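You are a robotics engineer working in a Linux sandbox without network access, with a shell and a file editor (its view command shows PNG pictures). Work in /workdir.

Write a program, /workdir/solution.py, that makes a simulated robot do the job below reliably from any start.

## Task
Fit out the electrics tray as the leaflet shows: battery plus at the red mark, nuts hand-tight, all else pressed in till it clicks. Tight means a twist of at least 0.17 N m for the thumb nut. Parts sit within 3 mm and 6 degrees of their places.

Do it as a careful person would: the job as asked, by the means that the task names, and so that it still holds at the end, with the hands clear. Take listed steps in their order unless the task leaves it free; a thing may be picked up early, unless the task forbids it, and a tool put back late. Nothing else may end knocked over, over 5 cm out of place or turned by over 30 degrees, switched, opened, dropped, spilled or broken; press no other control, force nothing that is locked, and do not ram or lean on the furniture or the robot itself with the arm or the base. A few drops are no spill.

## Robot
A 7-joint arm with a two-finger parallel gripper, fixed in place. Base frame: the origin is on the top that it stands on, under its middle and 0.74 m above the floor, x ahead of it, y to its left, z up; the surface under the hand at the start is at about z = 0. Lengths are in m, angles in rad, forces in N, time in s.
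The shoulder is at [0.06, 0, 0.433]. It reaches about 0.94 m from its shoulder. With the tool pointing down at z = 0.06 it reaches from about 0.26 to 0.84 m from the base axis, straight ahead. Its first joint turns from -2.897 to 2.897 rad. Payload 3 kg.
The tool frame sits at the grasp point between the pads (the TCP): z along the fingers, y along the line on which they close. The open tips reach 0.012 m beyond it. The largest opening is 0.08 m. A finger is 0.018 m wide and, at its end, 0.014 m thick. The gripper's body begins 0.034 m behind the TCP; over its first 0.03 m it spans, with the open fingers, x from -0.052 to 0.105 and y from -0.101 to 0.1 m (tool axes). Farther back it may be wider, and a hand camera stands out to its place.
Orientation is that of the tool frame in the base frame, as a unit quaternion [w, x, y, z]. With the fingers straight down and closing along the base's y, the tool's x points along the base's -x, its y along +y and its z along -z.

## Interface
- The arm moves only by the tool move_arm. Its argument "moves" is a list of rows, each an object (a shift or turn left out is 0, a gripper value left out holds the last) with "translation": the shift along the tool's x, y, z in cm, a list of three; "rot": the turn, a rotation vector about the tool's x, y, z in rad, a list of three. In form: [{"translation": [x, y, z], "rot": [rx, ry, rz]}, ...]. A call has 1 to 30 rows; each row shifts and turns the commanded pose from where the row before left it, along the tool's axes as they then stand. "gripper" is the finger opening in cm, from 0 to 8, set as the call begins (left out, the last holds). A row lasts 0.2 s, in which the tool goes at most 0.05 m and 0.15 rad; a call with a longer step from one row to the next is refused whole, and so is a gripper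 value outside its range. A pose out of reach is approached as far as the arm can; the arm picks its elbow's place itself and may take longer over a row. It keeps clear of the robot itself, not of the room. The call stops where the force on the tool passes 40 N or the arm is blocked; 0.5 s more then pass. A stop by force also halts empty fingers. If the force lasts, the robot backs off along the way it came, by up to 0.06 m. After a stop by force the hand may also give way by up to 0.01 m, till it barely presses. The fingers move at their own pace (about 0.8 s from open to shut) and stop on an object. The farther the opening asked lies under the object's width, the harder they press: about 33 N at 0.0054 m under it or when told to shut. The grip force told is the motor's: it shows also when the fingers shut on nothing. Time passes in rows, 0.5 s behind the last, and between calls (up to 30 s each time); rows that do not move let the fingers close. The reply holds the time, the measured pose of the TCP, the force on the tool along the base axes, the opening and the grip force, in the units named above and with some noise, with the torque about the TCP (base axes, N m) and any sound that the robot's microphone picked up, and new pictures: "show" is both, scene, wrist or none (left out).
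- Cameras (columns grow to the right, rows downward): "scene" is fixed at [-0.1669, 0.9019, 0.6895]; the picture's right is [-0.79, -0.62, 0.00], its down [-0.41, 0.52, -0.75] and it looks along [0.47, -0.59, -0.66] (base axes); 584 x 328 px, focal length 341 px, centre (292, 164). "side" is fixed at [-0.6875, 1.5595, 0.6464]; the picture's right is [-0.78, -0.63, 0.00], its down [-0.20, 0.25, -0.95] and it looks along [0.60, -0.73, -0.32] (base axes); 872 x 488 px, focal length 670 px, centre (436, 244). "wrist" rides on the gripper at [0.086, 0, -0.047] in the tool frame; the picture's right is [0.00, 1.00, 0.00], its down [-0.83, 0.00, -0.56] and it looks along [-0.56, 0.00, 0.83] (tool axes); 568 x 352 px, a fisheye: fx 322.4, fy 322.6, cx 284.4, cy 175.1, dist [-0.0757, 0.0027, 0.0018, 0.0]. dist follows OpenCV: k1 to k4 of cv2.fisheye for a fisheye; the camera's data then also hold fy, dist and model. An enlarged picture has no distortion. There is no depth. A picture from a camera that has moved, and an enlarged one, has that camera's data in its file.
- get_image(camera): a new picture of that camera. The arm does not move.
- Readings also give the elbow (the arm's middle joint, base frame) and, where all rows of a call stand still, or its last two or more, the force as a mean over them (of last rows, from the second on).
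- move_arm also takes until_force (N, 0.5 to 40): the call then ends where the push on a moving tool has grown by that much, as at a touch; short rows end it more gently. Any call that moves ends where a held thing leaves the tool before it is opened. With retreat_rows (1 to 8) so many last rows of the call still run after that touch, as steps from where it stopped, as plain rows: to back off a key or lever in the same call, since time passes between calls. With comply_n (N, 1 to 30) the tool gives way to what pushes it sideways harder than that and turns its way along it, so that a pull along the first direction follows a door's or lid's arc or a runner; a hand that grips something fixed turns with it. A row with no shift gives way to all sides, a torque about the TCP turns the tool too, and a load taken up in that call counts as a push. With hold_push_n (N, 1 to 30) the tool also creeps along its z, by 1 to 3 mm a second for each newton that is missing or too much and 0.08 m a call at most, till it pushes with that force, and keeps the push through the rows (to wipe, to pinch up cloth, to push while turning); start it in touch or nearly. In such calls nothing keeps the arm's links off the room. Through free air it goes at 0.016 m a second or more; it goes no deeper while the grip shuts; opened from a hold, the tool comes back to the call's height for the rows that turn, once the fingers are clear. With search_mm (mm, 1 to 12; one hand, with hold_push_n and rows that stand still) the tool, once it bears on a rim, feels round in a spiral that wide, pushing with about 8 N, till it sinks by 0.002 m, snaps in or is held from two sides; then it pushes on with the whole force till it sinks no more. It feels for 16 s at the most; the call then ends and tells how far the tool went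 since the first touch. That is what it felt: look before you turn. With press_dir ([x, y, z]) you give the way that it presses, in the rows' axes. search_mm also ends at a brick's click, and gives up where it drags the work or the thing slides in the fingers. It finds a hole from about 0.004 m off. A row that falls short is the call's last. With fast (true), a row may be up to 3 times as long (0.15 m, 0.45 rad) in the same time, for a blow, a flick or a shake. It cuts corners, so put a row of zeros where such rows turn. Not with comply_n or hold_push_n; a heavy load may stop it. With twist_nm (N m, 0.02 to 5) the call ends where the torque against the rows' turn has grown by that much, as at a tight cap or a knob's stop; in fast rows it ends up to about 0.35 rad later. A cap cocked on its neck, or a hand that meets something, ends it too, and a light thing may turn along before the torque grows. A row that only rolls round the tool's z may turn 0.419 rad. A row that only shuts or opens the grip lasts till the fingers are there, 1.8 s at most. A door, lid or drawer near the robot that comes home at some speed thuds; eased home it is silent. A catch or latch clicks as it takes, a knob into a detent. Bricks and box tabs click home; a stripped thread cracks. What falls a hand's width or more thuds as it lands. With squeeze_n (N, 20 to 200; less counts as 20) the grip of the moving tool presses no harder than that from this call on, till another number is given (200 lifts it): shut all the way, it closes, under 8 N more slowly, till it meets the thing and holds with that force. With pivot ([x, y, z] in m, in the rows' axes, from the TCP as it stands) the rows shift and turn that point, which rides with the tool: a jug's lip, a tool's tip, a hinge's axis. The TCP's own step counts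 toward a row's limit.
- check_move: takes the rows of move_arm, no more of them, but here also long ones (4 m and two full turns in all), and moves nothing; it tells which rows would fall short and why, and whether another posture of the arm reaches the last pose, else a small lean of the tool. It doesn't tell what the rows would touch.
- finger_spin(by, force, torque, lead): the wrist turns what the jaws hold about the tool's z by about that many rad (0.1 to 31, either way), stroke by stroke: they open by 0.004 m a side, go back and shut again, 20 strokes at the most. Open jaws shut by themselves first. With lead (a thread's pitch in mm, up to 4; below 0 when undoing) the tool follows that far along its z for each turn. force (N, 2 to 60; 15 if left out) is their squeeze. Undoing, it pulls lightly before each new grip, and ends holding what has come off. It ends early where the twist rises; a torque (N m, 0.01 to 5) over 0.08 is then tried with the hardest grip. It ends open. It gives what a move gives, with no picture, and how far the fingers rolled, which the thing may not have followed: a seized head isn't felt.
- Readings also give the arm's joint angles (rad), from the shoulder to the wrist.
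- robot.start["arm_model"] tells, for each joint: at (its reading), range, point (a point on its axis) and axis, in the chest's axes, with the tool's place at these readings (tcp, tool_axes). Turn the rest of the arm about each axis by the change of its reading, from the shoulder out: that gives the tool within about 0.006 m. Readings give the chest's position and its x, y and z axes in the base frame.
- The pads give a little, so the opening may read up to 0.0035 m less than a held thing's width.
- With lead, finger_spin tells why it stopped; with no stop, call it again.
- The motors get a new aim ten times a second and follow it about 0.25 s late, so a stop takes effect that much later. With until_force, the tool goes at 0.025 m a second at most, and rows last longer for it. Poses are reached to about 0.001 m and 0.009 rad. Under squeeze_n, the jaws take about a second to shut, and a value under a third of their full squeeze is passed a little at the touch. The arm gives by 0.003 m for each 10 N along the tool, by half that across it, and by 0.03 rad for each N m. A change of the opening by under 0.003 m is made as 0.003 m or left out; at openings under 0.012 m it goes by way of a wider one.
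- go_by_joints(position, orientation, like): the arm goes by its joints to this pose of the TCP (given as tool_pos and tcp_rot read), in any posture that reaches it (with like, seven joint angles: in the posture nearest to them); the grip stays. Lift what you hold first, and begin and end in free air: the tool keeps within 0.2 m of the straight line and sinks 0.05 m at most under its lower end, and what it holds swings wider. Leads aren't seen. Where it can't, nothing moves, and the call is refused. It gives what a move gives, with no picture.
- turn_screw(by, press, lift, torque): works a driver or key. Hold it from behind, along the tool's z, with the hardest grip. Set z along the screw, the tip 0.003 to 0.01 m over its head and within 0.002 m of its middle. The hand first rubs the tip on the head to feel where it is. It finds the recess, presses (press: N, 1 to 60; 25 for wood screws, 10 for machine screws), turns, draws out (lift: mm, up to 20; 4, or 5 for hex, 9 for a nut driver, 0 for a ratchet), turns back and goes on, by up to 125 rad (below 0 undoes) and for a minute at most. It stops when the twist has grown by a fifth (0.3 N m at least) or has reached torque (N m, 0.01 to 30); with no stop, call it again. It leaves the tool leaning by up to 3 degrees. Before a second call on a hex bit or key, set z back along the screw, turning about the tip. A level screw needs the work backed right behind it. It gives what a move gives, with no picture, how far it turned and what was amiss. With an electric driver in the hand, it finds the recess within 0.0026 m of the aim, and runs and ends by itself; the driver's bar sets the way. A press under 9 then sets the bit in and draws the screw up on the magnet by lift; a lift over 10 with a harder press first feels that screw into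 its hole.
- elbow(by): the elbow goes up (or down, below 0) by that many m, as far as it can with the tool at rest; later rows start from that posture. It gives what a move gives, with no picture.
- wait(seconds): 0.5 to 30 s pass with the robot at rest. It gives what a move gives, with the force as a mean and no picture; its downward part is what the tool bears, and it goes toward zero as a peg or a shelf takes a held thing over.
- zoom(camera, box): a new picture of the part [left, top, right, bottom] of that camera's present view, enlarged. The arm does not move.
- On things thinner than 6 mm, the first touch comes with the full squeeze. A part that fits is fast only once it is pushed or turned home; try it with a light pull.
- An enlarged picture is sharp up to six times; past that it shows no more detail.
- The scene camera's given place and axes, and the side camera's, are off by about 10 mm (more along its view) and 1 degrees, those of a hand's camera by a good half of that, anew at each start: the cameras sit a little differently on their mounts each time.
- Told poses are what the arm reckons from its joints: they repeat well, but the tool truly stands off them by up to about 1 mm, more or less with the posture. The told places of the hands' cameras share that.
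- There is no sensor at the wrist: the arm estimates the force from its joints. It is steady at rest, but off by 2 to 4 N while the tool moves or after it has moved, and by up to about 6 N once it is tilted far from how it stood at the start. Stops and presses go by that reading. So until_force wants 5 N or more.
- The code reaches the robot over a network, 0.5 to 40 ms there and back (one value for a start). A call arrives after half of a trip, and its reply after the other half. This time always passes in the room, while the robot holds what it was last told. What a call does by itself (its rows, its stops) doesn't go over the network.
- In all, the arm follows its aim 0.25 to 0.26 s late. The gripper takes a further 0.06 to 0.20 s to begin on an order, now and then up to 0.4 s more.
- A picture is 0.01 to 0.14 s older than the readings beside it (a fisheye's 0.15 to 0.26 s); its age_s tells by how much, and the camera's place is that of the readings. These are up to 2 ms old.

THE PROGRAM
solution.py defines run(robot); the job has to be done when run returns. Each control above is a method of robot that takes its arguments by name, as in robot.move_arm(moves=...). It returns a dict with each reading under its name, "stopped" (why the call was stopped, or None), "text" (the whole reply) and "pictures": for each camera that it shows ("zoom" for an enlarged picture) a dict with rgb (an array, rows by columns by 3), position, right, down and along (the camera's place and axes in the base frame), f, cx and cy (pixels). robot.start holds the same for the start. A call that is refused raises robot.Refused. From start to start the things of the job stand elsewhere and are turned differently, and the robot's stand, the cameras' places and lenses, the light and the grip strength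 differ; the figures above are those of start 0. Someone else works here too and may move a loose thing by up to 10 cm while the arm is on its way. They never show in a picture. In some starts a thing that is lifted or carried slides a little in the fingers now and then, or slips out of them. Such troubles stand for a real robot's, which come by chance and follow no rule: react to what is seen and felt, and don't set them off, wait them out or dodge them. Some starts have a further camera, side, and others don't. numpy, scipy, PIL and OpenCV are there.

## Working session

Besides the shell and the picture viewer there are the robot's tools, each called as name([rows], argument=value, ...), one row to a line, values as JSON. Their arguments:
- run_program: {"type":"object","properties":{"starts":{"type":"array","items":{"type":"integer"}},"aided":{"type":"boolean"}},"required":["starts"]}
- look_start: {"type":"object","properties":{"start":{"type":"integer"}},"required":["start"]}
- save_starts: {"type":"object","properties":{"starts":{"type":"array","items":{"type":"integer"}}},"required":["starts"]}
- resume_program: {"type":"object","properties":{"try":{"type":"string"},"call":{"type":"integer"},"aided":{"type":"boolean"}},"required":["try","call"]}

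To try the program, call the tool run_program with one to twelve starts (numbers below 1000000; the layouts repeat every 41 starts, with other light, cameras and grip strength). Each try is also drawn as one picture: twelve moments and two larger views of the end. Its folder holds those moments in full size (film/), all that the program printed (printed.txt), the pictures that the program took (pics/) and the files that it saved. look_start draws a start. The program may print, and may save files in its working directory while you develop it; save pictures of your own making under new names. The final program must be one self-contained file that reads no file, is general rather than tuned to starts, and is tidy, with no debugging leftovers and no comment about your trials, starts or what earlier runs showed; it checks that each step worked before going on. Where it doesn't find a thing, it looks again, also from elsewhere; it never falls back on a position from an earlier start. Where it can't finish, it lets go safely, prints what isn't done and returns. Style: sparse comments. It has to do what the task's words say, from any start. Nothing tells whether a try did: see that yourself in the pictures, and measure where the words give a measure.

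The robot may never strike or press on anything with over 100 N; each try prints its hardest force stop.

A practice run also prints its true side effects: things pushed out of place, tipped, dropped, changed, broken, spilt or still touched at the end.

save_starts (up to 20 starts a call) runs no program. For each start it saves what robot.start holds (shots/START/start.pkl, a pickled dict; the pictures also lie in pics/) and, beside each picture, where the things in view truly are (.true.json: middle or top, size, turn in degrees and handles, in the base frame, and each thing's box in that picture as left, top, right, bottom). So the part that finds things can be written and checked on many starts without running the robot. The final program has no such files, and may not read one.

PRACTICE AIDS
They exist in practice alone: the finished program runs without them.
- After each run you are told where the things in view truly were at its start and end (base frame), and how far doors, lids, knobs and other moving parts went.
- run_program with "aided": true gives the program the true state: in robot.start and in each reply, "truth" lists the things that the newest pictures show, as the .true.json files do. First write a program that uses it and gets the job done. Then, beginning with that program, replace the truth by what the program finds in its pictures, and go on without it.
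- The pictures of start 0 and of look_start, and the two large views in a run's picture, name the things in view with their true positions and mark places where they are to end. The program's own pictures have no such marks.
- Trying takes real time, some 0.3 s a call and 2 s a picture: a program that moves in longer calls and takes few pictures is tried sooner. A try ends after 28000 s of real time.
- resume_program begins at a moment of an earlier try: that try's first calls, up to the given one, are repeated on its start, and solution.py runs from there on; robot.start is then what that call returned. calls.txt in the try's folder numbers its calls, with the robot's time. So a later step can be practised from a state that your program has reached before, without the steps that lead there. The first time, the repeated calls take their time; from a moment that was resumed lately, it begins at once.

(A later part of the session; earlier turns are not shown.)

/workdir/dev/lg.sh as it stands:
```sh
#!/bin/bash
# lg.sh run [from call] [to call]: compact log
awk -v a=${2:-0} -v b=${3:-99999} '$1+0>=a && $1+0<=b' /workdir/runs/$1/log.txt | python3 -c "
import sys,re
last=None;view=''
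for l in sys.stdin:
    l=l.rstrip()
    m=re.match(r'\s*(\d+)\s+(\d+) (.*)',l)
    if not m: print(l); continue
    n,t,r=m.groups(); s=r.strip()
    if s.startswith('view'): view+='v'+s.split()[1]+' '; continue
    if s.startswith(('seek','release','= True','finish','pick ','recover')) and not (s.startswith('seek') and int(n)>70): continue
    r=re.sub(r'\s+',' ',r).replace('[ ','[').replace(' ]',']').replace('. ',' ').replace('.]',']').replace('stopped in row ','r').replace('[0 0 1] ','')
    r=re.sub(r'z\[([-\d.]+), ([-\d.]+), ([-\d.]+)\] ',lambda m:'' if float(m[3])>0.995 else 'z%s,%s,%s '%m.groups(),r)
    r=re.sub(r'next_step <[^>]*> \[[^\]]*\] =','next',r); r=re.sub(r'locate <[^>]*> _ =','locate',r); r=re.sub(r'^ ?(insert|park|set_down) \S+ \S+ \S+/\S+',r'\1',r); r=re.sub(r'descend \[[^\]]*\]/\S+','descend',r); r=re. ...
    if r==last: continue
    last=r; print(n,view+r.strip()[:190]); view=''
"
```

```bash
cd /workdir; dev/lg.sh 038_start27 421 433 | cut -c1-200;  dev/lg.sh 038_start28 | grep -v -E "descend.* = -?[01]\.|sighted.* True|move \[.*UF'\]$|free_spot|^[0-9]+ (insert|park|set_down)" | cut -c1-170
```

```text
421 insert [5 A fuse -108]
426 v54 in_hand 0.88 shift [0.7 -1.4 0.8] turn [-0.1 -0.4 0] w17.9 ERR[0.7 0.2 0.3] tilt 0/0
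429 move [-115.5 -48.6 63] F [1.6 -1.2 0.7] w0.0 ['r6: UF']
431 move [-114.7 -49.9 62.7] F [0.5 -0.1 3.5] w0.0 ['r7: UF']
431 drive = 9.29
431 !insert Trouble the 5 A fuse slipped from the fingers
431 hunt <5 A fuse None>
0 SEGMENT 0
56 ###### [30 A fuse -8]
56 next (3.7 30 A fuse P=[263.3 201 15.7]/y-92,t-20 Slot-98^5 w19 )
72 v13 in_hand 0.81 shift [-0.4 0 -0.6] turn [0.2 -1 -0.1] w17.7 ERR[0.5 0.6 0.8] tilt 12/12
80 inspect <30 A fuse [-98 -48 34.5]>
86 v14 v15 locate ([-98.6 -48.3 34.4] z0.58,-0.08,0.81 0.87 free) ERR[-0.6 0.7 0.4] tilt 35/26
86 next (2.7 30 A fuse P=[-96.6 -49.7 52.5]/y-2,t35 Seat-8^0 w19 )
103 v17 in_hand 0.80 shift [-3.3 -0.5 0.2] turn [0.4 -11.8 0.1] w18.0 ERR[-0.8 0.9 -0.4] tilt 11/12
107 drive = 1.28
111 v18 in_hand 0.83 shift [0 -0.2 0] turn [0.5 0 0] w18.0 ERR[-0.4 0.6 -1.1] tilt 0/4
118 drive = -1.79
123 ###### [20 A fuse -28]
123 next (11.6 20 A fuse P=[169.5 -55.5 24.3]/y-40,t-20 floor w25 SKEW) (3s cpu)
136 !pick Trouble the fingers missed the 20 A fuse
137 inspect <20 A fuse [165.4 -51.4 11.7]>
145 v21 v22 locate ([175.6 -53 11.2] z-0.81,0.59,-0.0 0.81 R) ERR[0.6 -0 -0.8] tilt 90/90
145 next (5.9 20 A fuse P=[170.7 -49.4 25.3]/y-36,t-20 Slot-98^7 w19 )
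163 v24 in_hand 0.78 shift [-0.2 0.2 -0.5] turn [0.3 9.9 -0.1] w17.7 ERR[1.6 0.3 -0.6] tilt 1/11
170 descend = 2.62
171 = False
171 ending <20 A fuse None> 19.03 [20 A fuse -28] = (6.1 Slot-98^6 )
174 v25 in_hand 0.89 shift [0 0.2 0] turn [0.2 0.1 -0.1] w17.7 ERR[2.2 0.1 -0.7] tilt 5/16
180 descend = 3.06
181 = False
181 ending <20 A fuse None> 19.05 [20 A fuse -28] = (6.1 Slot-98^6 )
184 v26 in_hand 0.91 shift [0.2 -0.1 0.3] turn [0 -0.6 -0] w17.7 ERR[1.8 -0.4 -0.5] tilt 6/16
192 inspect <20 A fuse [-98 -48 34.5]>
198 v27 v28 locate ([-98.6 -48.1 34.8] z0.62,-0.07,0.78 0.81 free) ERR[-0.6 0.9 0.8] tilt 38/26
198 next (2.8 20 A fuse P=[-94 -49.3 52.6]/y-2,t40 Seat-28^0 w19 )
208 !refused go_by_joints it found no way there; nothing moved
213 v30 in_hand 0.81 shift [-0.4 -0.8 0.4] turn [0.5 -12.7 0.2] w18.0 ERR[0.1 0.6 -0.4] tilt 12/13
219 drive = -0.91
224 ###### [10 A fuse -48]
224 next (1.2 10 A fuse P=[184.3 -10.1 36.3]/y0,t-5 Seat-48^0 w19 )
242 v33 in_hand 0.81 shift [-0.2 0.6 -0.3] turn [-0.3 0.8 -0.1] w18.0 ERR[0.9 0.3 0.5] tilt 0/5
249 drive = 1.67
253 v34 in_hand 0.83 shift [-0.1 0.1 -0.2] turn [-0.4 0.1 0.2] w18.0 ERR[0.2 0.2 0.2] tilt 0/7
258 drive = 0.92
263 press <10 A fuse [-49.1 -47.8 34.5]> [10 A fuse -48]
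273 ###### [15 A fuse -68]
273 inspect <15 A fuse [335.8 -10.2 18]>
280 v37 v38 locate ([335.2 -10.1 18.1] 0.85 R) ERR[0.2 -0.1 0.1] tilt 0/0
280 next (1.3 15 A fuse P=[340.9 -10.1 35.4]/y0,t0 Seat-68^0 w19 )
296 v40 in_hand 0.84 shift [-0.6 0.2 -0.9] turn [-0.1 -0.4 0] w18.0 ERR[0.4 0.1 0.1] tilt 0/0
303 drive = -0.55
308 ###### [10 A fuse -88]
308 next (3.9 10 A fuse P=[363.6 18.8 24.1]/y-37,t55 Slot180^3 w19 )
317 descend 5.30 = 6.01
318 !pick Trouble the fingers met something beside the 10 A fuse
318 inspect <10 A fuse [354.3 25.7 11.7]>
324 v43 v44 locate ([354.6 25.7 11.6] z0.79,-0.61,0.0 0.94 R) ERR[0.6 -0.3 -0.4] tilt 89/90
324 next (5.1 10 A fuse P=[361.5 20.4 24.8]/y-217,t-35 Slot211^5 w19 )
332 descend 5.30 = 5.89
333 !pick Trouble the fingers met something beside the 10 A fuse
333 inspect <10 A fuse [354.9 25.2 11.6]>
339 v46 v47 locate ([354.7 25.7 11.7] z0.79,-0.61,-0.0 0.93 R) ERR[0.7 -0.3 -0.3] tilt 90/90
339 next (5.4 10 A fuse P=[361.6 20.4 24.9]/y-37,t35 Slot-98^6 w19 )
349 descend 5.30 = 6.34
350 !pick Trouble the fingers met something beside the 10 A fuse
350 inspect <10 A fuse [354.7 25.6 11.7]>
356 v49 v50 locate ([354.6 25.7 11.6] z0.79,-0.62,0.0 0.94 R) ERR[0.6 -0.3 -0.4] tilt 89/90
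356 next (6.0 10 A fuse P=[357.4 23.6 24.1]/y-38,t55 Slot180^6 w19 )
364 descend 5.30 = 5.54
365 !pick Trouble the fingers met something beside the 10 A fuse
365 inspect <10 A fuse [354.5 25.7 11.6]>
372 v52 v53 locate ([354.6 25.8 11.5] z0.79,-0.61,-0.0 0.94 R) ERR[0.6 -0.2 -0.5] tilt 90/90
372 next (6.4 10 A fuse P=[363.5 18.8 24]/y-37,t55 Slot180^3 w19 )
380 descend 5.30 = 5.83
381 !pick Trouble the fingers met something beside the 10 A fuse
381 inspect <10 A fuse [354.3 25.8 11.5]>
387 v55 v56 locate ([354.6 25.7 11.6] z0.79,-0.61,-0.0 0.94 R) ERR[0.6 -0.3 -0.4] tilt 90/90
387 next (7.3 10 A fuse P=[365.6 17.2 21.8]/y-37,t0 floor w19 ) (3s cpu)
405 v58 in_hand 0.83 shift [-0.3 -0.8 -0.4] turn [0 1.5 -0] w18.0 ERR[-0.5 -0.4 0.1] tilt 91/90
412 next (2.4 10 A fuse P=[-200.2 -87.8 23.9]/y-89,t55 Slot180^3 w19 )
427 v60 in_hand 0.83 shift [0.3 0.1 0.5] turn [0.1 0.4 -0.1] w18.0 ERR[1.3 0.3 -0.5] tilt 6/6
435 inspect <10 A fuse [180 -10 18.5]>
441 v61 v62 locate ([179.8 -10.4 18.2] 0.89 R) ERR[-0.2 -0.4 0.2] tilt 0/0
441 next (1.2 10 A fuse P=[185.5 -10.3 35.5]/y0,t0 Seat-88^0 w19 )
456 v64 in_hand 0.85 shift [-0.6 0.2 -0.7] turn [-0.1 -1.2 0.1] w18.0 ERR[1.4 -0.4 0.4] tilt 1/0
463 drive = -0.16
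468 ###### [5 A fuse -108]
468 next (7.4 5 A fuse P=[300 17.5 23]/y-85,t0 floor w19 )
483 go_b [-201.2 -77.9 112.9] F [0.1 4.2 2.3] w0.0 ['stopped: the held thing left the tool']
483 !set_down Trouble the arm was stopped on its way
483 hunt <5 A fuse None>
493 v67 v68 seek 5 A fuse ([-241.6 -155.7 2.6] z-0.21,-0.98,0.0 0.87 R) 0s
493 next (2.3 5 A fuse P=[-243.9 -166.8 15.7]/y-101,t45 Slot335^3 w19 )
509 v70 in_hand 0.81 shift [0.4 0.6 0.8] turn [-0.1 -1.2 0.1] w18.0 ERR[0.6 0.4 -0.4] tilt 4/6
514 inspect <5 A fuse [335 -10 18.5]>
521 v71 v72 locate ([334.5 -10.4 18.1] z-0.12,-0.0,0.99 0.91 free) ERR[0.5 -0.4 0.1] tilt 6/11
521 next (1.4 5 A fuse P=[326 -10.5 34.3]/y-179,t5 Seat-108^0 w19 )
536 v74 in_hand 0.87 shift [0.1 0.5 0.1] turn [-0.1 0.8 0.1] w18.0 ERR[-0.2 -0.2 -0.2] tilt 0/4
543 drive = -0.84
548 review _
554 v76 v77 sighted 30 A fuse False None
554 inspect <30 A fuse [-7 -48.2 34.5]>
560 v78 v79 locate ([-8 -48.2 33.7] 0.89 R) ERR[-0 -0.2 -0.3] tilt 0/1
560 sighted 5 A fuse False None
560 inspect <5 A fuse [-107.4 -47.9 34.5]>
566 v80 v81 locate ([-108.2 -48 33.6] 0.88 R) ERR[-0.2 -0 -0.4] tilt 0/1
566 ###### [fuse cover -58]
566 next (12.9 fuse cover P=[255.1 -101.8 34.5]/y-269,t40 push[-0 32.5 0] ) (9s cpu)
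566 inspect <fuse cover [255.1 -72.1 20]>
576 v82 v83 locate ([255.2 -72.6 19.5] 0.84 free)
576 next (12.5 fuse cover P=[255.2 -104.2 33.3]/y89,t40 push[0 34.5 0] ) (10s cpu)
576 push (12.5 fuse cover P=[255.2 -104.2 33.3]/y89,t40 push[0 34.5 0] )
578 !refused go_by_joints it found no way there; nothing moved
581 !push Trouble the arm found no way: it found no way there; nothing moved
581 next (12.5 fuse cover P=[255.2 -104.2 33.3]/y89,t40 push[0 34.5 0] ) (10s cpu)
581 push (12.5 fuse cover P=[255.2 -104.2 33.3]/y89,t40 push[0 34.5 0] )
582 !refused go_by_joints it found no way there; nothing moved
585 !push Trouble the arm found no way: it found no way there; nothing moved
585 next (12.5 fuse cover P=[255.2 -104.2 33.3]/y89,t40 push[0 34.5 0] ) (9s cpu)
585 push (12.5 fuse cover P=[255.2 -104.2 33.3]/y89,t40 push[0 34.5 0] )
587 move [253.6 -81.4 57.1] F [-1 1.5 2.8] w0.0 ["out of reach, approached as far as the arm can: row 2 (row 2: the arm would meet the robot's body; short by 0.004 m and 
588 move [253.5 -81.3 57.1] F [-1 1.5 2.8] w0.0 ["out of reach, approached as far as the arm can: row 1 (row 1: the arm would meet the robot's body; short by 0.004 m and 
588 descend [0 0.6 0.8] 10 = 32.84
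589 !push Trouble the fingers met something beside the fuse cover
589 inspect <fuse cover [255.2 -72.6 19.5]>
601 v84 v85 locate ([254.9 -72.2 20] 0.75 R)
601 next (12.9 fuse cover P=[254.9 -101.8 34.5]/y89,t40 push[0 32.5 0] ) (8s cpu)
601 push (12.9 fuse cover P=[254.9 -101.8 34.5]/y89,t40 push[0 32.5 0] )
603 !refused go_by_joints it found no way there; nothing moved
606 !push Trouble the arm found no way: it found no way there; nothing moved
606 next (12.9 fuse cover P=[254.9 -101.8 34.5]/y89,t40 push[0 32.5 0] ) (7s cpu)
606 push (12.9 fuse cover P=[254.9 -101.8 34.5]/y89,t40 push[0 32.5 0] )
609 move [255.1 -81.6 57.4] F [2.3 2 1.6] w0.0 ["out of reach, approached as far as the arm can: row 1 (row 1: the arm would meet the robot's body; short by 0.003 m and 0
609 descend [0 0.6 0.8] 10 = 30.60
610 !push Trouble the fingers met something beside the fuse cover
610 inspect <fuse cover [254.9 -72.2 20]>
622 v86 v87 locate ([255 -72.1 20] 0.76 R)
622 next (12.9 fuse cover P=[254.9 -101.8 34.4]/y89,t40 push[0 32.5 0] ) (7s cpu)
622 push (12.9 fuse cover P=[254.9 -101.8 34.4]/y89,t40 push[0 32.5 0] )
626 move [254.4 -82.6 57.2] F [1.7 0.8 4.4] w0.0 ["out of reach, approached as far as the arm can: row 1 (row 1: the arm would meet the robot's body; short by 0.004 m and
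627 descend [0 0.6 0.8] 10 = 29.81
628 !push Trouble the fingers met something beside the fuse cover
628 inspect <fuse cover [255 -72.1 20]>
640 v88 v89 locate ([255 -72.1 20] 0.75 R)
640 next (12.9 fuse cover P=[254.9 -101.8 34.5]/y89,t40 push[0 32.5 0] ) (7s cpu)
640 push (12.9 fuse cover P=[254.9 -101.8 34.5]/y89,t40 push[0 32.5 0] )
642 !refused go_by_joints it found no way there; nothing moved
645 !push Trouble the arm found no way: it found no way there; nothing moved
645 next (12.9 fuse cover P=[254.9 -101.8 34.5]/y89,t40 push[0 32.5 0] ) (7s cpu)
645 push (12.9 fuse cover P=[254.9 -101.8 34.5]/y89,t40 push[0 32.5 0] )
648 move [254.9 -82.5 58.2] F [2.3 2.3 1.7] w0.0 ["out of reach, approached as far as the arm can: row 1 (row 1: the arm would meet the robot's body; short by 0.004 m and
648 descend [0 0.6 0.8] 10 = 30.65
649 !push Trouble the fingers met something beside the fuse cover
649 inspect <fuse cover [255 -72.1 20]>
661 v90 v91 locate ([255 -72.2 20] 0.75 R)
```

```bash
cd /workdir; wc -l src/*.py; cat src/10_geometry.py src/20_arm.py
```

```text
   178 src/10_geometry.py
   209 src/20_arm.py
   376 src/30_seeing.py
   129 src/40_bench.py
   127 src/45_parts.py
   185 src/47_search.py
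   256 src/50_station.py
   138 src/60_planning.py
   309 src/62_planner.py
   162 src/70_lookout.py
   430 src/80_fitter.py
    11 src/90_run.py
  2510 total
"""Fits out the electrics tray.

Lengths are in mm. Places are in the board's frame: its origin is on the table
under the middle of the tray, X runs to the right and Y towards the leaflet.
A part's origin is the middle of its foot, with z up as it is fitted.
"""
import itertools

import cv2
import numpy as np
from scipy.sparse.csgraph import dijkstra
from scipy.spatial.transform import Rotation

PI = np.pi
EYE = np.eye(3)
UP = EYE[2]
DOWN = np.diag([-1.0, 1.0, -1.0])
CORNERS = np.array(list(itertools.product((-1.0, 1.0), repeat=3)))


class Trouble(Exception):
    pass


# ---------------------------------------------------------------- geometry

def rot(axis, angle):
    angle = np.asarray(angle, float)
    R = np.zeros(angle.shape + (3, 3))
    i, j = (axis + 1) % 3, (axis + 2) % 3
    R[..., axis, axis] = 1
    R[..., i, i] = R[..., j, j] = np.cos(angle)
    R[..., j, i] = np.sin(angle)
    R[..., i, j] = -np.sin(angle)
    return R


def spin(vector):
    return Rotation.from_rotvec(vector).as_matrix()


def spin_of(R):
    return Rotation.from_matrix(R).as_rotvec()


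def pose(p=(0, 0, 0), R=EYE):
    p, R = np.asarray(p, float), np.asarray(R, float)
    T = np.zeros(np.broadcast_shapes(p.shape[:-1], R.shape[:-2]) + (4, 4))
    T[..., :3, :3], T[..., :3, 3], T[..., 3, 3] = R, p, 1
    return T


def inv(T):
    R = np.swapaxes(T[..., :3, :3], -1, -2)
    return pose(-(R @ T[..., :3, 3:])[..., 0], R)


def carry(T, points):
    return np.asarray(points, float) @ np.swapaxes(T[..., :3, :3], -1, -2) + T[..., None, :3, 3]


def shifted(T, by):
    return pose(T[..., :3, 3] + by, T[..., :3, :3])


def moved(T, x, centre=np.zeros(3)):
    """T shifted by x[:3] and turned by x[3:] about one of its own points."""
    R = spin(x[3:6]) @ T[:3, :3]
    return pose(T[:3, 3] + x[:3] + (T[:3, :3] - R) @ centre, R)


def norm(v):
    return np.sqrt((np.asarray(v) ** 2).sum(-1))


def unit(v):
    return v / np.maximum(norm(v), 1e-9)[..., None]


def angle_between(a, b):
    return np.arccos(np.clip((a * b).sum(-1), -1, 1))


def around(n):
    return np.arange(n) * 2 * PI / n


class Boxes:
    """Oriented boxes: poses T and half sizes h."""

    def __init__(self, T=(), h=()):
        self.T = np.reshape(T, (-1, 4, 4))
        self.h = np.reshape(h, (-1, 3))

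    @staticmethod
    def span(x, y, z):
        lo, hi = np.transpose([x, y, z])
        return Boxes(pose((lo + hi) / 2), abs(hi - lo) / 2)

    @staticmethod
    def block(w, d, z, x=0, y=0):
        return Boxes.span((x - w / 2, x + w / 2), (y - d / 2, y + d / 2), z)

    @staticmethod
    def drum(d, z, x=0, y=0):
        T = pose((x, y, np.mean(z)), rot(2, around(8)[:4]))
        return Boxes(T, [(d / 2, d / 4.83, (z[1] - z[0]) / 2)] * 4)

    def __add__(self, other):
        return Boxes(np.r_[self.T, other.T], np.r_[self.h, other.h])

    def at(self, T):
        return Boxes(T @ self.T, self.h)

    def corners(self):
        return carry(self.T, CORNERS * self.h[:, None]).reshape(-1, 3)

    def local(self, points):
        R, c = self.T[:, :3, :3], self.T[:, :3, 3]
        flat = np.reshape(points, (-1, 3)) @ R.transpose(1, 0, 2).reshape(3, -1)
        return flat.reshape(np.shape(points)[:-1] + c.shape) - np.einsum('nij,ni->nj', R, c)

    def distance(self, points):
        return norm(np.maximum(abs(self.local(points)) - self.h, 0))

    def near(self, point, reach):
        keep = self.distance(point) < reach
        return Boxes(self.T[keep], self.h[keep])

    def hide(self, points, eye, shrink=0.25):
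        """Whether the sight line from each point to the eye passes through a box."""
        a = self.local(points)
        d = self.local(eye) - a
        d = np.where(abs(d) < 1e-9, 1e-9, d)
        h = np.maximum(self.h - shrink, 0.05)
        lo, hi = (-h - a) / d, (h - a) / d
        enter, leave = np.minimum(lo, hi).max(-1), np.maximum(lo, hi).min(-1)
        return ((enter < leave) & (leave > 0) & (enter < 1)).any(-1)


def separation(Ta, ha, Tb, hb):
    """The widest gap between pairs of boxes over their separating axes."""
    At = Ta[:, :3, :3].transpose(0, 2, 1)
    R = At @ Tb[:, :3, :3]
    t = (At @ (Tb[:, :3, 3:] - Ta[:, :3, 3:]))[..., 0]
    A = abs(R)
    gap = np.maximum((abs(t) - ha - (A * hb[:, None]).sum(2)).max(1),
                     (abs((R * t[..., None]).sum(1)) - hb - (A * ha[..., None]).sum(1)).max(1))
    for i, j in itertools.product(range(3), repeat=2):
        a, b, c, d = (i + 1) % 3, (i + 2) % 3, (j + 1) % 3, (j + 2) % 3
        length = np.sqrt(np.maximum(1 - R[:, i, j] ** 2, 1e-12))
        g = (abs(t[:, b] * R[:, a, j] - t[:, a] * R[:, b, j])
             - ha[:, a] * A[:, b, j] - ha[:, b] * A[:, a, j] - hb[:, c] * A[:, i, d] - hb[:, d] * A[:, i, c])
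        gap = np.where(length > 0.03, np.maximum(gap, g / length), gap)
    return gap


def clearance(movers, poses, obstacles, cap=12.0):
    """Gap of each moving box to the obstacles at each pose, up to cap."""
    poses = np.reshape(poses, (-1, 4, 4))
    gaps = np.full((len(poses), len(movers.h)), float(cap))
    if not gaps.size or not len(obstacles.h):
        return gaps
    for first in range(0, len(poses), 500):
        T = poses[first:first + 500, None] @ movers.T
        for m, h in enumerate(movers.h):
            centres = T[:, m, :3, 3]
            middle = centres.mean(0)
            close = obstacles.near(middle, norm(centres - middle).max() + norm(h) + cap)
            if not len(close.h):
                continue
            k, n = np.nonzero(close.distance(centres) < norm(h) + cap)
            if len(k):
                gap = separation(T[k, m], np.tile(h, (len(k), 1)), close.T[n], close.h[n])
                np.minimum.at(gaps[:, m], first + k, gap)
    return gaps


# ---------------------------------------------------------------- the arm

TIP = 12.0
HAND = (Boxes.span((-21, 21), (-102, 102), (-70, -35))
        + Boxes.span((-31, 31), (-102, 102), (-118, -70))
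        + Boxes.span((-46, 46), (-46, 46), (-165, -112))
        + Boxes.span((-54.5, -20), (-22, 22), (-87, -48.7))
        + Boxes(pose((92.5, 0, -69), rot(1, -0.598)), (13.5, 16, 12.8))
        + Boxes(pose((55, 0, -90), rot(1, -0.45)), (36, 14, 11)))


def fingers(shut, opening):
    """The room that the fingers take up between two openings; the tips come first."""
    a, b = shut / 2, opening / 2
    boxes = Boxes()
    for x, inner, outer, z in ((9, 0, 14, (-9, TIP)), (10, 2, 21, (-20, -9)), (10.5, 4, 27, (-36, -20))):
        for side in (-1, 1):
            boxes += Boxes.span((-x, x), (side * (a + inner), side * (b + outer)), z)
    return boxes


def tool(yaw, tilt=0.0):
    """Fingers down; a positive tilt lifts the camera."""
    return rot(2, yaw) @ rot(1, tilt) @ DOWN


class Joints:
    UPPER = np.array([82.5, 0, 316])
    FORE = np.array([-82.5, 0, 384])
    WRIST = np.array([-88.0, 0, 207])

    def __init__(self, start):
        self.lo, self.hi = np.transpose(start['arm_model']['range'])
        self.shoulder = np.array(start['chest position']) * 1000 + (60, 0, 0)

    def chain(self, q):
        q = np.moveaxis(np.asarray(q, float), -1, 0)
        R3 = rot(2, q[0]) @ rot(1, q[1]) @ rot(2, q[2])
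        R4 = R3 @ rot(1, q[3])
        R6 = R4 @ rot(2, q[4]) @ rot(1, q[5])
        elbow = self.shoulder + R3 @ self.UPPER
        wrist = elbow + R4 @ self.FORE
        return elbow, wrist, R4, R6, pose(wrist + R6 @ self.WRIST, R6 @ rot(2, q[6]))

    def forward(self, q):
        return self.chain(q)[-1]

    def balls(self, q):
        """Spheres round the forearm and the wrist."""
        elbow, wrist, R4, R6, _ = self.chain(q)
        centres = [elbow] + [wrist - R4[..., 2] * d for d in (300, 220, 150, 80)]
        centres += [wrist + R6 @ v for v in ((0, -45, 0), (0, 45, 0), (-88, 0, 0), (-88, 0, -35))]
        return np.stack(centres, -2), np.array([85, 70, 68, 78, 88, 60, 60, 55, 50])

    def postures(self, T):
        """All joint settings that reach T, sampled along the last joint."""
        q7 = np.linspace(self.lo[6], self.hi[6], 360)
        R6 = T[:3, :3] @ rot(2, -q7)
        v = T[:3, 3] - R6 @ self.WRIST - self.shoulder
        a, b = norm(self.UPPER), norm(self.FORE)
        with np.errstate(invalid='ignore'):
            q4 = np.arccos(((v * v).sum(1) - a * a - b * b) / (2 * a * b))
            q4 += np.arccos(self.UPPER @ self.FORE / a / b)
            w = rot(1, -q4) @ self.UPPER + self.FORE
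            v6 = np.einsum('nji,nj->ni', R6, v)
            q5 = np.arcsin(-v6[:, 1] / w[:, 0])
        q5 = np.stack([q5, np.sign(q5) * PI - q5])
        q6 = (np.arctan2(w[:, 0] * np.cos(q5), w[:, 2]) - np.arctan2(v6[:, 0], v6[:, 2]) + 2) % (2 * PI) - 2
        R3 = R6 @ rot(1, -q6) @ rot(2, -q5) @ rot(1, -q4)
        k = np.array([1, -1])[:, None, None]
        q = np.stack(np.broadcast_arrays(
            np.arctan2(k * R3[..., 1, 2], k * R3[..., 0, 2]), k * np.arccos(np.clip(R3[..., 2, 2], -1, 1)),
            np.arctan2(k * R3[..., 2, 1], -k * R3[..., 2, 0]), q4, q5, q6, q7), -1).reshape(-1, 7)
        return q[self.slack(q) > 0.04]

    def slack(self, q):
        return np.minimum(q - self.lo, self.hi - q).min(-1)

    def strain(self, q):
        tight = np.maximum(0.25 - np.minimum(q - self.lo, self.hi - q), 0)
        return (0.3 * q[..., 2] ** 2 + (np.sin(q[..., 1]) * np.sin(q[..., 2])) ** 2 + 0.06 * q[..., 4] ** 2
                + 20 * (tight ** 2).sum(-1) + 4 * np.maximum(0.8 - q[..., 3], 0))

    def follow(self, q, T):
        """The posture that the arm slides into from q on a short straight way to T."""
        q = np.array(q, float)
        for _ in range(25):
            F = self.forward(q + np.r_[np.zeros((1, 7)), 1e-4 * np.eye(7)])
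            F = np.r_[F, T[None]]
            d = np.c_[(F[1:, :3, 3] - F[0, :3, 3]) / 300, spin_of(F[1:, :3, :3] @ F[0, :3, :3].T)]
            J, error = d[:7].T / 1e-4, d[7]
            if norm(error) < 3e-4:
                return q
            step = J.T @ np.linalg.solve(J @ J.T + 1e-4 * np.eye(6), error)
            q += step * min(1, 0.2 / abs(step).max())
        return None


class Arm:
    """The robot's controls, with poses in the board's frame."""

    def __init__(self, robot):
        self.robot = robot
        self.joints = Joints(robot.start)
        self.base = np.eye(4)
        self.sounds = []
        self.read(robot.start)
        self.aim = self.told

    @property
    def clicked(self):
        return any('snap' in sound or 'click' in sound for sound in self.sounds)

    def read(self, reply):
        w, x, y, z = reply['tcp_rot']
        self.told = pose(np.array(reply['tool_pos']) * 1000, Rotation.from_quat([x, y, z, w]).as_matrix())
        self.q = np.array(reply['joint angles'])
        self.width = reply['grip_width'] * 1000
        self.text = reply['text']
        self.stopped = bool(reply['stopped'])
        self.sounds += [line[6:] for line in self.text.split('\n') if line.startswith('heard:')]

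    @property
    def T(self):
        return self.base @ self.told

    @property
    def goal(self):
        return self.base @ self.aim

    def rows(self, T, step, turn=0.14):
        move = inv(self.goal) @ T
        twist = spin_of(move[:3, :3])
        n = int(max(1, np.ceil(norm(move[:3, 3]) / step), np.ceil(norm(twist) / turn)))
        return [{'translation': (spin(-twist * i / n) @ move[:3, 3] / n / 10).tolist(),
                 'rot': (twist / n).tolist()} for i in range(n)]

    def line(self, T, step=40.0, **options):
        """Moves straight to T and tells whether it got there without a stop."""
        rows = self.rows(T, step)
        for first in range(0, len(rows), 30):
            self.read(self.robot.move_arm(moves=rows[first:first + 30], **options))
            if self.stopped or 'commanded pose' in self.text or 'fell short' in self.text:
                self.aim = self.told
                return False
        self.aim = inv(self.base) @ T
        if 'hold_push_n' in options or norm(self.aim[:3, 3] - self.told[:3, 3]) > 14:
            self.aim = self.told
            return False
        return True

    def nudge(self, by, step=40.0, **options):
        return self.line(shifted(self.goal, by), step, **options)

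    def feel(self, T, force=6.0, step=1.5):
        """Moves to T till something is in the way; returns how far it is left short."""
        for _ in range(4):
            before = self.T[:3, 3]
            if self.line(T, step, until_force=force):
                return 0.0
            short = norm(T[:3, 3] - self.T[:3, 3])
            if short < 2.5 or norm(self.T[:3, 3] - before) < 1.2 or not self.stopped:
                break
        return short

    def approach(self, T, way, gap):
        """Comes to gap short of T in stages that take out the arm's own error; returns the pose to aim for."""
        bias = np.zeros(6)
        for far in gap + np.array([6, 3.5, 1.5, 0]):
            if self.feel(moved(shifted(T, way * far), bias), 7, 4) > 1.5:
                return None
            miss = T[:3, 3] - self.T[:3, 3]
            miss = np.r_[miss - way * (miss @ way), spin_of(T[:3, :3] @ self.T[:3, :3].T)]
            if norm(miss[:3]) < 0.35 and norm(miss[3:]) < 0.006:
                break
            bias += 0.8 * miss
        return moved(T, bias)

    def grip(self, opening):
        self.read(self.robot.move_arm(moves=[{}], gripper=float(np.clip(opening, 0, 80)) / 10))

    def twirl(self, angle, torque):
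        """Screws down what is between the fingers; returns how far they rolled and whether the torque was reached."""
        reply = self.robot.finger_spin(by=angle, torque=torque, lead=1)
        self.read(reply)
        self.aim = self.told
        return reply['fingers rolled'], 'the twist at the wrist rose' in self.text

    def rest(self, seconds=0.5):
        self.read(self.robot.wait(seconds=seconds))

    def swing(self, q, T=None, depth=0):
        """Goes by the joints; a refused way is taken in halves."""
        target = self.joints.forward(q) if T is None else inv(self.base) @ T
        x, y, z, w = Rotation.from_matrix(target[:3, :3]).as_quat().tolist()
        try:
            self.read(self.robot.go_by_joints(position=(target[:3, 3] / 1000).tolist(), orientation=[w, x, y, z],
                                              like=np.asarray(q).tolist()))
        except self.robot.Refused as refusal:
            if depth > 2:
                raise Trouble('the arm found no way: %s' % refusal)
            self.swing((self.q + q) / 2, None, depth + 1)
            return self.swing(q, T, depth + 1)
        self.aim = target
        if self.stopped or norm(target[:3, 3] - self.told[:3, 3]) > 6:
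            self.aim = self.told
            raise Trouble('the arm was stopped on its way')
```

```bash
cd /workdir; cat src/40_bench.py src/45_parts.py
```

```text
# ---------------------------------------------------------------- the bench

BOARD_TOP, PLATE_TOP = 9.0, 25.0
FUSE_SOCKETS = [(-108 + 20 * i, -48, 12.1, 26.1, 35) for i in range(6)]
SOCKETS = FUSE_SOCKETS + [(-100, 4, 37.2, 31.2, 40.6), (-35, 4, 37.2, 31.2, 40.6),
                          (95, -40, 29.1, 29.1, 37), (95, 58, 37.1, 21.1, 37)]
ROUND_SOCKET = (30, 4, 36, 40.5)
STUDS = [(-115, 67), (25, 67)]
STUD_TOP = 131.0
LABELS = [(x, -77, 16.5, 12.6) for x, *_ in FUSE_SOCKETS] + [(-120, 42, 22.4, 22.4)]
HOLDERS = ([(180 + 31 * i, -10, 13.8, 28, 18.2) for i in range(6)]
           + [(190, 50, 39.8, 33.8, 22.7), (255, 50, 39.8, 33.8, 22.7), (205, 115, 39.8, 23.8, 17), (300, 115, 32, 32, 17)])
ROUND_HOLDER = (320, 50, 38, 22.7)
RESTS = [(x, 40, 5.7, 30, 15.5) for x in (-310, -220)]
RAIL = (0, 156, 719.5, 7.7, 19.4)


def walls(x, y, w, d, top, foot, thick=3.0):
    boxes = Boxes()
    for s in (-0.5, 0.5):
        boxes += Boxes.block(thick, d, (foot, top), x + s * (w - thick), y)
        boxes += Boxes.block(w, thick, (foot, top), x, y + s * (d - thick))
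    return boxes


def round_wall(x, y, d, top, foot):
    R = rot(2, around(12))
    return Boxes(pose(R[:, :, 0] * (d / 2 - 1.5) + (x, y, (top + foot) / 2), R), [(1.5, d / 7.5, (top - foot) / 2)] * 12)


GROUND = (Boxes.span((-570, 600), (-355, 445), (-40, 0))
          + Boxes.span((-360, 360), (-110, 160), (-5, BOARD_TOP))
          + Boxes.block(290, 200, (0, 18)) + Boxes.block(280, 190, (0, PLATE_TOP)))
NESTS = sum([walls(*s, PLATE_TOP) for s in SOCKETS] + [walls(*h, BOARD_TOP) for h in HOLDERS]
            + [Boxes.block(6, 30, (PLATE_TOP, 33), -58 + s, -48) for s in (-61, 61)]
            + [Boxes.block(w, d, (0, top), x, y) for x, y, w, d, top in RESTS + [RAIL]],
            walls(-45, 58, 122, 47, 49, PLATE_TOP)
            + round_wall(*ROUND_SOCKET, PLATE_TOP) + round_wall(*ROUND_HOLDER, BOARD_TOP))
FITTINGS = sum([Boxes.block(6, 6, (PLATE_TOP, STUD_TOP), *s) for s in STUDS], NESTS)
ROOM = (Boxes(pose((0, 333.5, 119), rot(0, -0.524)), (213, 30, 156))
        + Boxes.span((-900, 900), (440, 600), (0, 1500)) + Boxes.span((600, 1100), (-360, 440), (0, 130)))
STAND = (Boxes.span((-260, 144), (-131, 216), (66, 98)) + Boxes.drum(190, (98, 250), 40, 0)
         + Boxes.drum(170, (250, 520), 60, 0) + Boxes.block(90, 90, (66, 1200), -170, 170))


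def tray_shape(step):
    shape = Shape(step)
    for x, y, w, d, top in SOCKETS:
        shape.box(w, d, (PLATE_TOP, top), x, y)
    x, y, d, top = ROUND_SOCKET
    shape.turned([(d, PLATE_TOP), (d, top)], x, y)
    for x, y, w, d in LABELS:
        shape.patch(w, d, (x, y, PLATE_TOP))
    return shape


def bench_shape():
    shape = tray_shape(6).box(719.5, 269.3, (0, BOARD_TOP), 0, 25.2, toned=False)
    for x, y, w, d, top in HOLDERS[:-1] + RESTS + [RAIL, (0, 0, 289.7, 199.7, 17.9)]:
        shape.box(w, d, (BOARD_TOP, top), x, y, toned=False)
    return shape


TRAY, ROUGH_TRAY, BENCH = tray_shape(4), tray_shape(9), bench_shape()
TRAY_MIDDLE = np.array([-10, -10, 30.0])
TRAY_CORNERS = np.array(list(itertools.product((-140, 130), (-95, 80), [30.0])))


def white_balance(views):
    bare = np.r_[grid(range(20, 66, 4), range(-85, -35, 4), [PLATE_TOP]), grid(range(60, 130, 4), range(-10, 20, 4), [PLATE_TOP])]
    grey = np.median([np.median(sample(view.rgb, view.project(bare)[:, None])[:, 0], 0) for view in views], 0)
    return (grey[1] / grey).astype(np.float32)


def tray_candidates(view, count=2):
    """Likely poses of the tray in a view from high above, best first."""
    grain = 4.0
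    centre = view.on_level(np.array(view.rgb.shape[1::-1]) / 2, 20)[0]
    xs, ys = centre[0] + steps(700, grain), centre[1] + steps(700, grain)
    rgb, valid = view.plan(xs, ys, 30)
    image = tone(rgb.astype(np.float32), 'bright')
    image[~valid] = np.median(image[valid])
    image = cv2.GaussianBlur(image, (0, 0), 1.0)
    model = np.ones((440, 440), np.float32)
    model[120:320, 75:365] = 0
    x, y, d, _ = ROUND_SOCKET
    cv2.circle(model, (220 + x, 220 + y), 17, 1.6, 3)
    for level, thickness, marks in ((1.6, 3, SOCKETS), (1.3, -1, LABELS)):
        for x, y, w, d, *_ in marks:
            a, b = (np.round(220 + np.array([x, y]) + s * np.array([w - 2, d - 2]) / 2).astype(int) for s in (-1, 1))
            cv2.rectangle(model, tuple(a.tolist()), tuple(b.tolist()), level, thickness)
    model = cv2.GaussianBlur(model, (0, 0), grain)
    X, Y = np.meshgrid(*[steps(184, grain)] * 2)
    found = []
    for yaw in around(120):
        uv = np.stack([X, Y], -1) @ rot(2, yaw)[:2, :2]
        mask = (abs(uv) < (157, 110)).all(-1)
        template = sample(model, uv + 220)
        template = ((template - template[mask].mean()) * mask).astype(np.float32)
        mask = mask.astype(np.float32)
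        total, squares = (cv2.matchTemplate(v, mask, cv2.TM_CCORR) for v in (image, image ** 2))
        spread = np.sqrt(np.maximum(squares - total ** 2 / mask.sum(), 0.03 * mask.sum()))
        score = cv2.matchTemplate(image, template, cv2.TM_CCORR) / spread / np.linalg.norm(template)
        i, j = np.unravel_index(score.argmax(), score.shape)
        found.append((score[i, j], pose((xs[j + len(X) // 2], ys[i + len(X) // 2], 0), rot(2, yaw))))
    best = []
    for score, T in sorted(found, key=lambda item: -item[0]):
        if all(abs(T - other)[:3, :3].max() > 0.3 for _, other in best):
            best.append((score, T))
    return [T for _, T in best[:count]]


def tray_in(view, T, reach=21, blockers=Boxes()):
    """The tray's pose near T in one view, and the share of its edges that the picture confirms."""
    centre = carry(T, [TRAY_MIDDLE])[0]
    patch = Patch(view, centre, 170, 'bright', 0.5, blockers)
    sight = unit(centre - view.eye)
    for slack, far, turn in ((3, reach, 0.06), (1.5, 3, 0.015)):
        poses = np.array([moved(T, np.r_[sight * depth, 0, 0, yaw], TRAY_MIDDLE)
                          for yaw in steps(turn, slack / 150) for depth in steps(far * 0.8, 2 * slack)])
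        shifts = grid(steps(far, slack), steps(far, slack), [0])
        scores = patch.sweep(ROUGH_TRAY, poses, shifts, slack)
        i, j = np.unravel_index(scores.argmax(), scores.shape)
        T = shifted(poses[i], shifts[j])
    T = fit(TRAY, [patch], T, [8, 8, 8, 0.02, 0.02, 0.02], (2.5, 1.5, 1, 0.6), TRAY_MIDDLE)
    good, due = support(TRAY, [patch], T)
    return T, good / max(due, 300)


# ---------------------------------------------------------------- the parts

def fuse_shape(shape):
    shape.box(4.6, 19, (7, 19))
    for y in (-4.7, 4.7):
        shape.box(0.8, 5.5, (0, 7), 0, y, toned=False, weight=1.5)
    return shape


def relay_shape(shape):
    shape.box(30, 24, (11, 38), fillet=0.6)
    for x, y in grid((-8, 8), (-7, 7)):
        shape.box(6.3, 0.8, (0, 11), x, y, toned=False, weight=0.7)
    return shape.strokes((-9, 0, 38), (9, 0, 38), EYE[1], UP, 8, 45)


def flasher_shape(shape):
    shape.turned([(28.2, 11), (28.2, 40), (24.2, 42)])
    for x, y in grid((-5.3, 5.3), (-7, 7)):
        shape.box(6, 0.8, (0, 11), x, y, toned=False)
    return shape


def regulator_shape(shape):
    shape.box(22, 22, (0, 14), fillet=0.6).box(41.5, 41.5, (14, 26.6), toned=False, faces=False)
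    for x in steps(20, 6.65):
        first, inner = len(shape.p), abs(x) < 19
        shape.box(2.1, 41.5, (26.6, 37.8), x, toned=False, weight=0.35 if inner else 0.8, faces=False)
        shape.kind[first:] = shape.MARK if inner else shape.CREASE
    return shape


def ignition_shape(shape):
    return shape.box(51.8, 22.2, (14, 54), fillet=1.5).box(30, 14, (0, 14), toned=False, fillet=0.6)


def battery_shape(shape):
    shape.box(113, 38, (0, 85), fillet=1.5)
    for x in (-40, 40):
        shape.ring(16, 85.5, x, -9, weight=2).turned([(8, 85.5), (8, 93)], x, -9)
    shape.face(rot(2, around(6))[:, :, 0] * 6.2 + (-40, -9, 85.5), UP, 2000, False)
    return shape


def bar_shape(shape):
    shape.box(158, 14, (0, 4)).box(48, 14, (4, 12))
    for x, (z, facing) in itertools.product((-70, 70), ((0, -1), (4, 1))):
        shape.ring(7.5, z, x, 0, facing, weight=2)
    return shape


def nut_shape(shape):
    return shape.turned([(24.5, 0), (24.5, 15)]).ring(7, 15).ring(7, 0, facing=-1)


def cap_shape(shape):
    shape.circle(7.8, 10, 0, 0, (1, 0), (1, 0), shape.MARK, False)
    return shape.turned([(15.6, 0), (15.6, 13.7), (13.6, 15)]).ring(9, 0, facing=-1, weight=2)


def cover_shape(shape):
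    return shape.box(132, 34, (0, 22.6))


def sphere_points(n):
    z, a = 1 - (2 * np.arange(n) + 1) / n, np.arange(n) * PI * (3 - np.sqrt(5))
    return rot(2, a) @ rot(1, np.arccos(z))


class Kind:
    """A sort of part. Its fold tells how many turns about its z axis look alike; 0 is round."""

    def __init__(self, name, colour, build, boxes, fold=2, sides=(0, PI / 2), accent='grey'):
        self.name, self.colour, self.accent, self.boxes, self.fold = name, colour, accent, boxes, fold
        self.corners = boxes.corners()
        self.centre = boxes.T[0, :3, 3]
        self.core = boxes.h[0]
        self.round = len(boxes.h) >= 4
        if self.round:
            self.core = self.core[[0, 0, 2]]
            rings = boxes.T[::4, 2, 3, None] + np.outer(boxes.h[::4, 2], (-1, 1))
            self.corners = np.concatenate([rot(2, around(24))[:, :, 0] * r + UP * z
                                           for r, zs in zip(boxes.h[::4, 0], rings) for z in zs])
        self.top = self.centre[2] + self.core[2]
        self.radius = norm(self.corners - self.centre).max()
        self.slack = np.clip(self.radius / 8, 2, 4)
        girth = 0.8 * np.sort(boxes.h[0])[1]
        self.shape = build(Shape(np.clip(self.radius / 9, 2, 4), girth))
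        self.rough = build(Shape(np.clip(self.radius / 3.2, 4, 12), girth))
        self.rests = np.array([EYE, rot(0, PI)] + [rot(0, PI / 2) @ rot(2, side) for side in sides])
        turns = around(4 * int(1.2 * self.radius / self.slack + 1))
        self.rolls = turns[:len(turns) // fold if fold else 1]
        self.resting = np.concatenate([rot(2, self.rolls if i < 2 else turns) @ R for i, R in enumerate(self.rests)])
        self.heights = -self.lowest(self.placed(self.resting, np.zeros(3)))

    def leaning(self):
        rolls = around(24)[:24 // self.fold if self.fold else 1]
        return (sphere_points(150)[:, None] @ rot(2, rolls)).reshape(-1, 3, 3)

    def placed(self, R, middle):
        return pose(middle - R @ self.centre, R)

    def middle(self, T):
        return carry(T, [self.centre])[..., 0, :]

    def lowest(self, T):
        return carry(T, self.corners)[..., 2].min(-1)


FUSE_BOXES = Boxes.block(5, 19, (7, 19)) + Boxes.block(1, 15, (0, 7))
FUSES = {amps: Kind('%d A fuse' % amps, colour, fuse_shape, FUSE_BOXES)
         for amps, colour in ((5, 'orange'), (10, 'red'), (15, 'blue'), (20, 'yellow'), (30, 'green'))}
RELAY = Kind('relay', 'black', relay_shape, Boxes.block(30, 24, (11, 38)) + Boxes.block(23, 1, (0, 11), 0, -7)
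             + Boxes.block(23, 1, (0, 11), 0, 7))
FLASHER = Kind('flasher', 'orange', flasher_shape, Boxes.drum(28, (11, 42)) + Boxes.drum(19, (0, 11)),
               sides=around(8)[:4])
REGULATOR = Kind('regulator', 'grey', regulator_shape, Boxes.block(42, 42, (14, 38)) + Boxes.block(22, 22, (0, 14)))
IGNITION = Kind('ignition unit', 'blue', ignition_shape, Boxes.block(52, 22, (14, 54)) + Boxes.block(30, 14, (0, 14)))
BATTERY = Kind('battery', 'grey', battery_shape, Boxes.block(113, 38, (0, 85)) + Boxes.block(8, 8, (85, 94), -40, -9)
               + Boxes.block(8, 8, (85, 94), 40, -9), 1, around(4), 'red')
BAR = Kind('bar', 'brass', bar_shape, Boxes.block(48, 14, (0, 12)) + Boxes.block(158, 14, (0, 4)), sides=[0])
NUT = Kind('thumb nut', 'brass', nut_shape, Boxes.drum(24.5, (0, 15)), 0, [0])
RED_CAP, BLACK_CAP = (Kind(name + ' cap', colour, cap_shape, Boxes.drum(16, (0, 15)), 0, [0])
                      for name, colour in (('red', 'red'), ('black', 'black')))
COVER = Kind('fuse cover', 'grey', cover_shape, Boxes.block(132, 34, (0, 23)), sides=[0])
```

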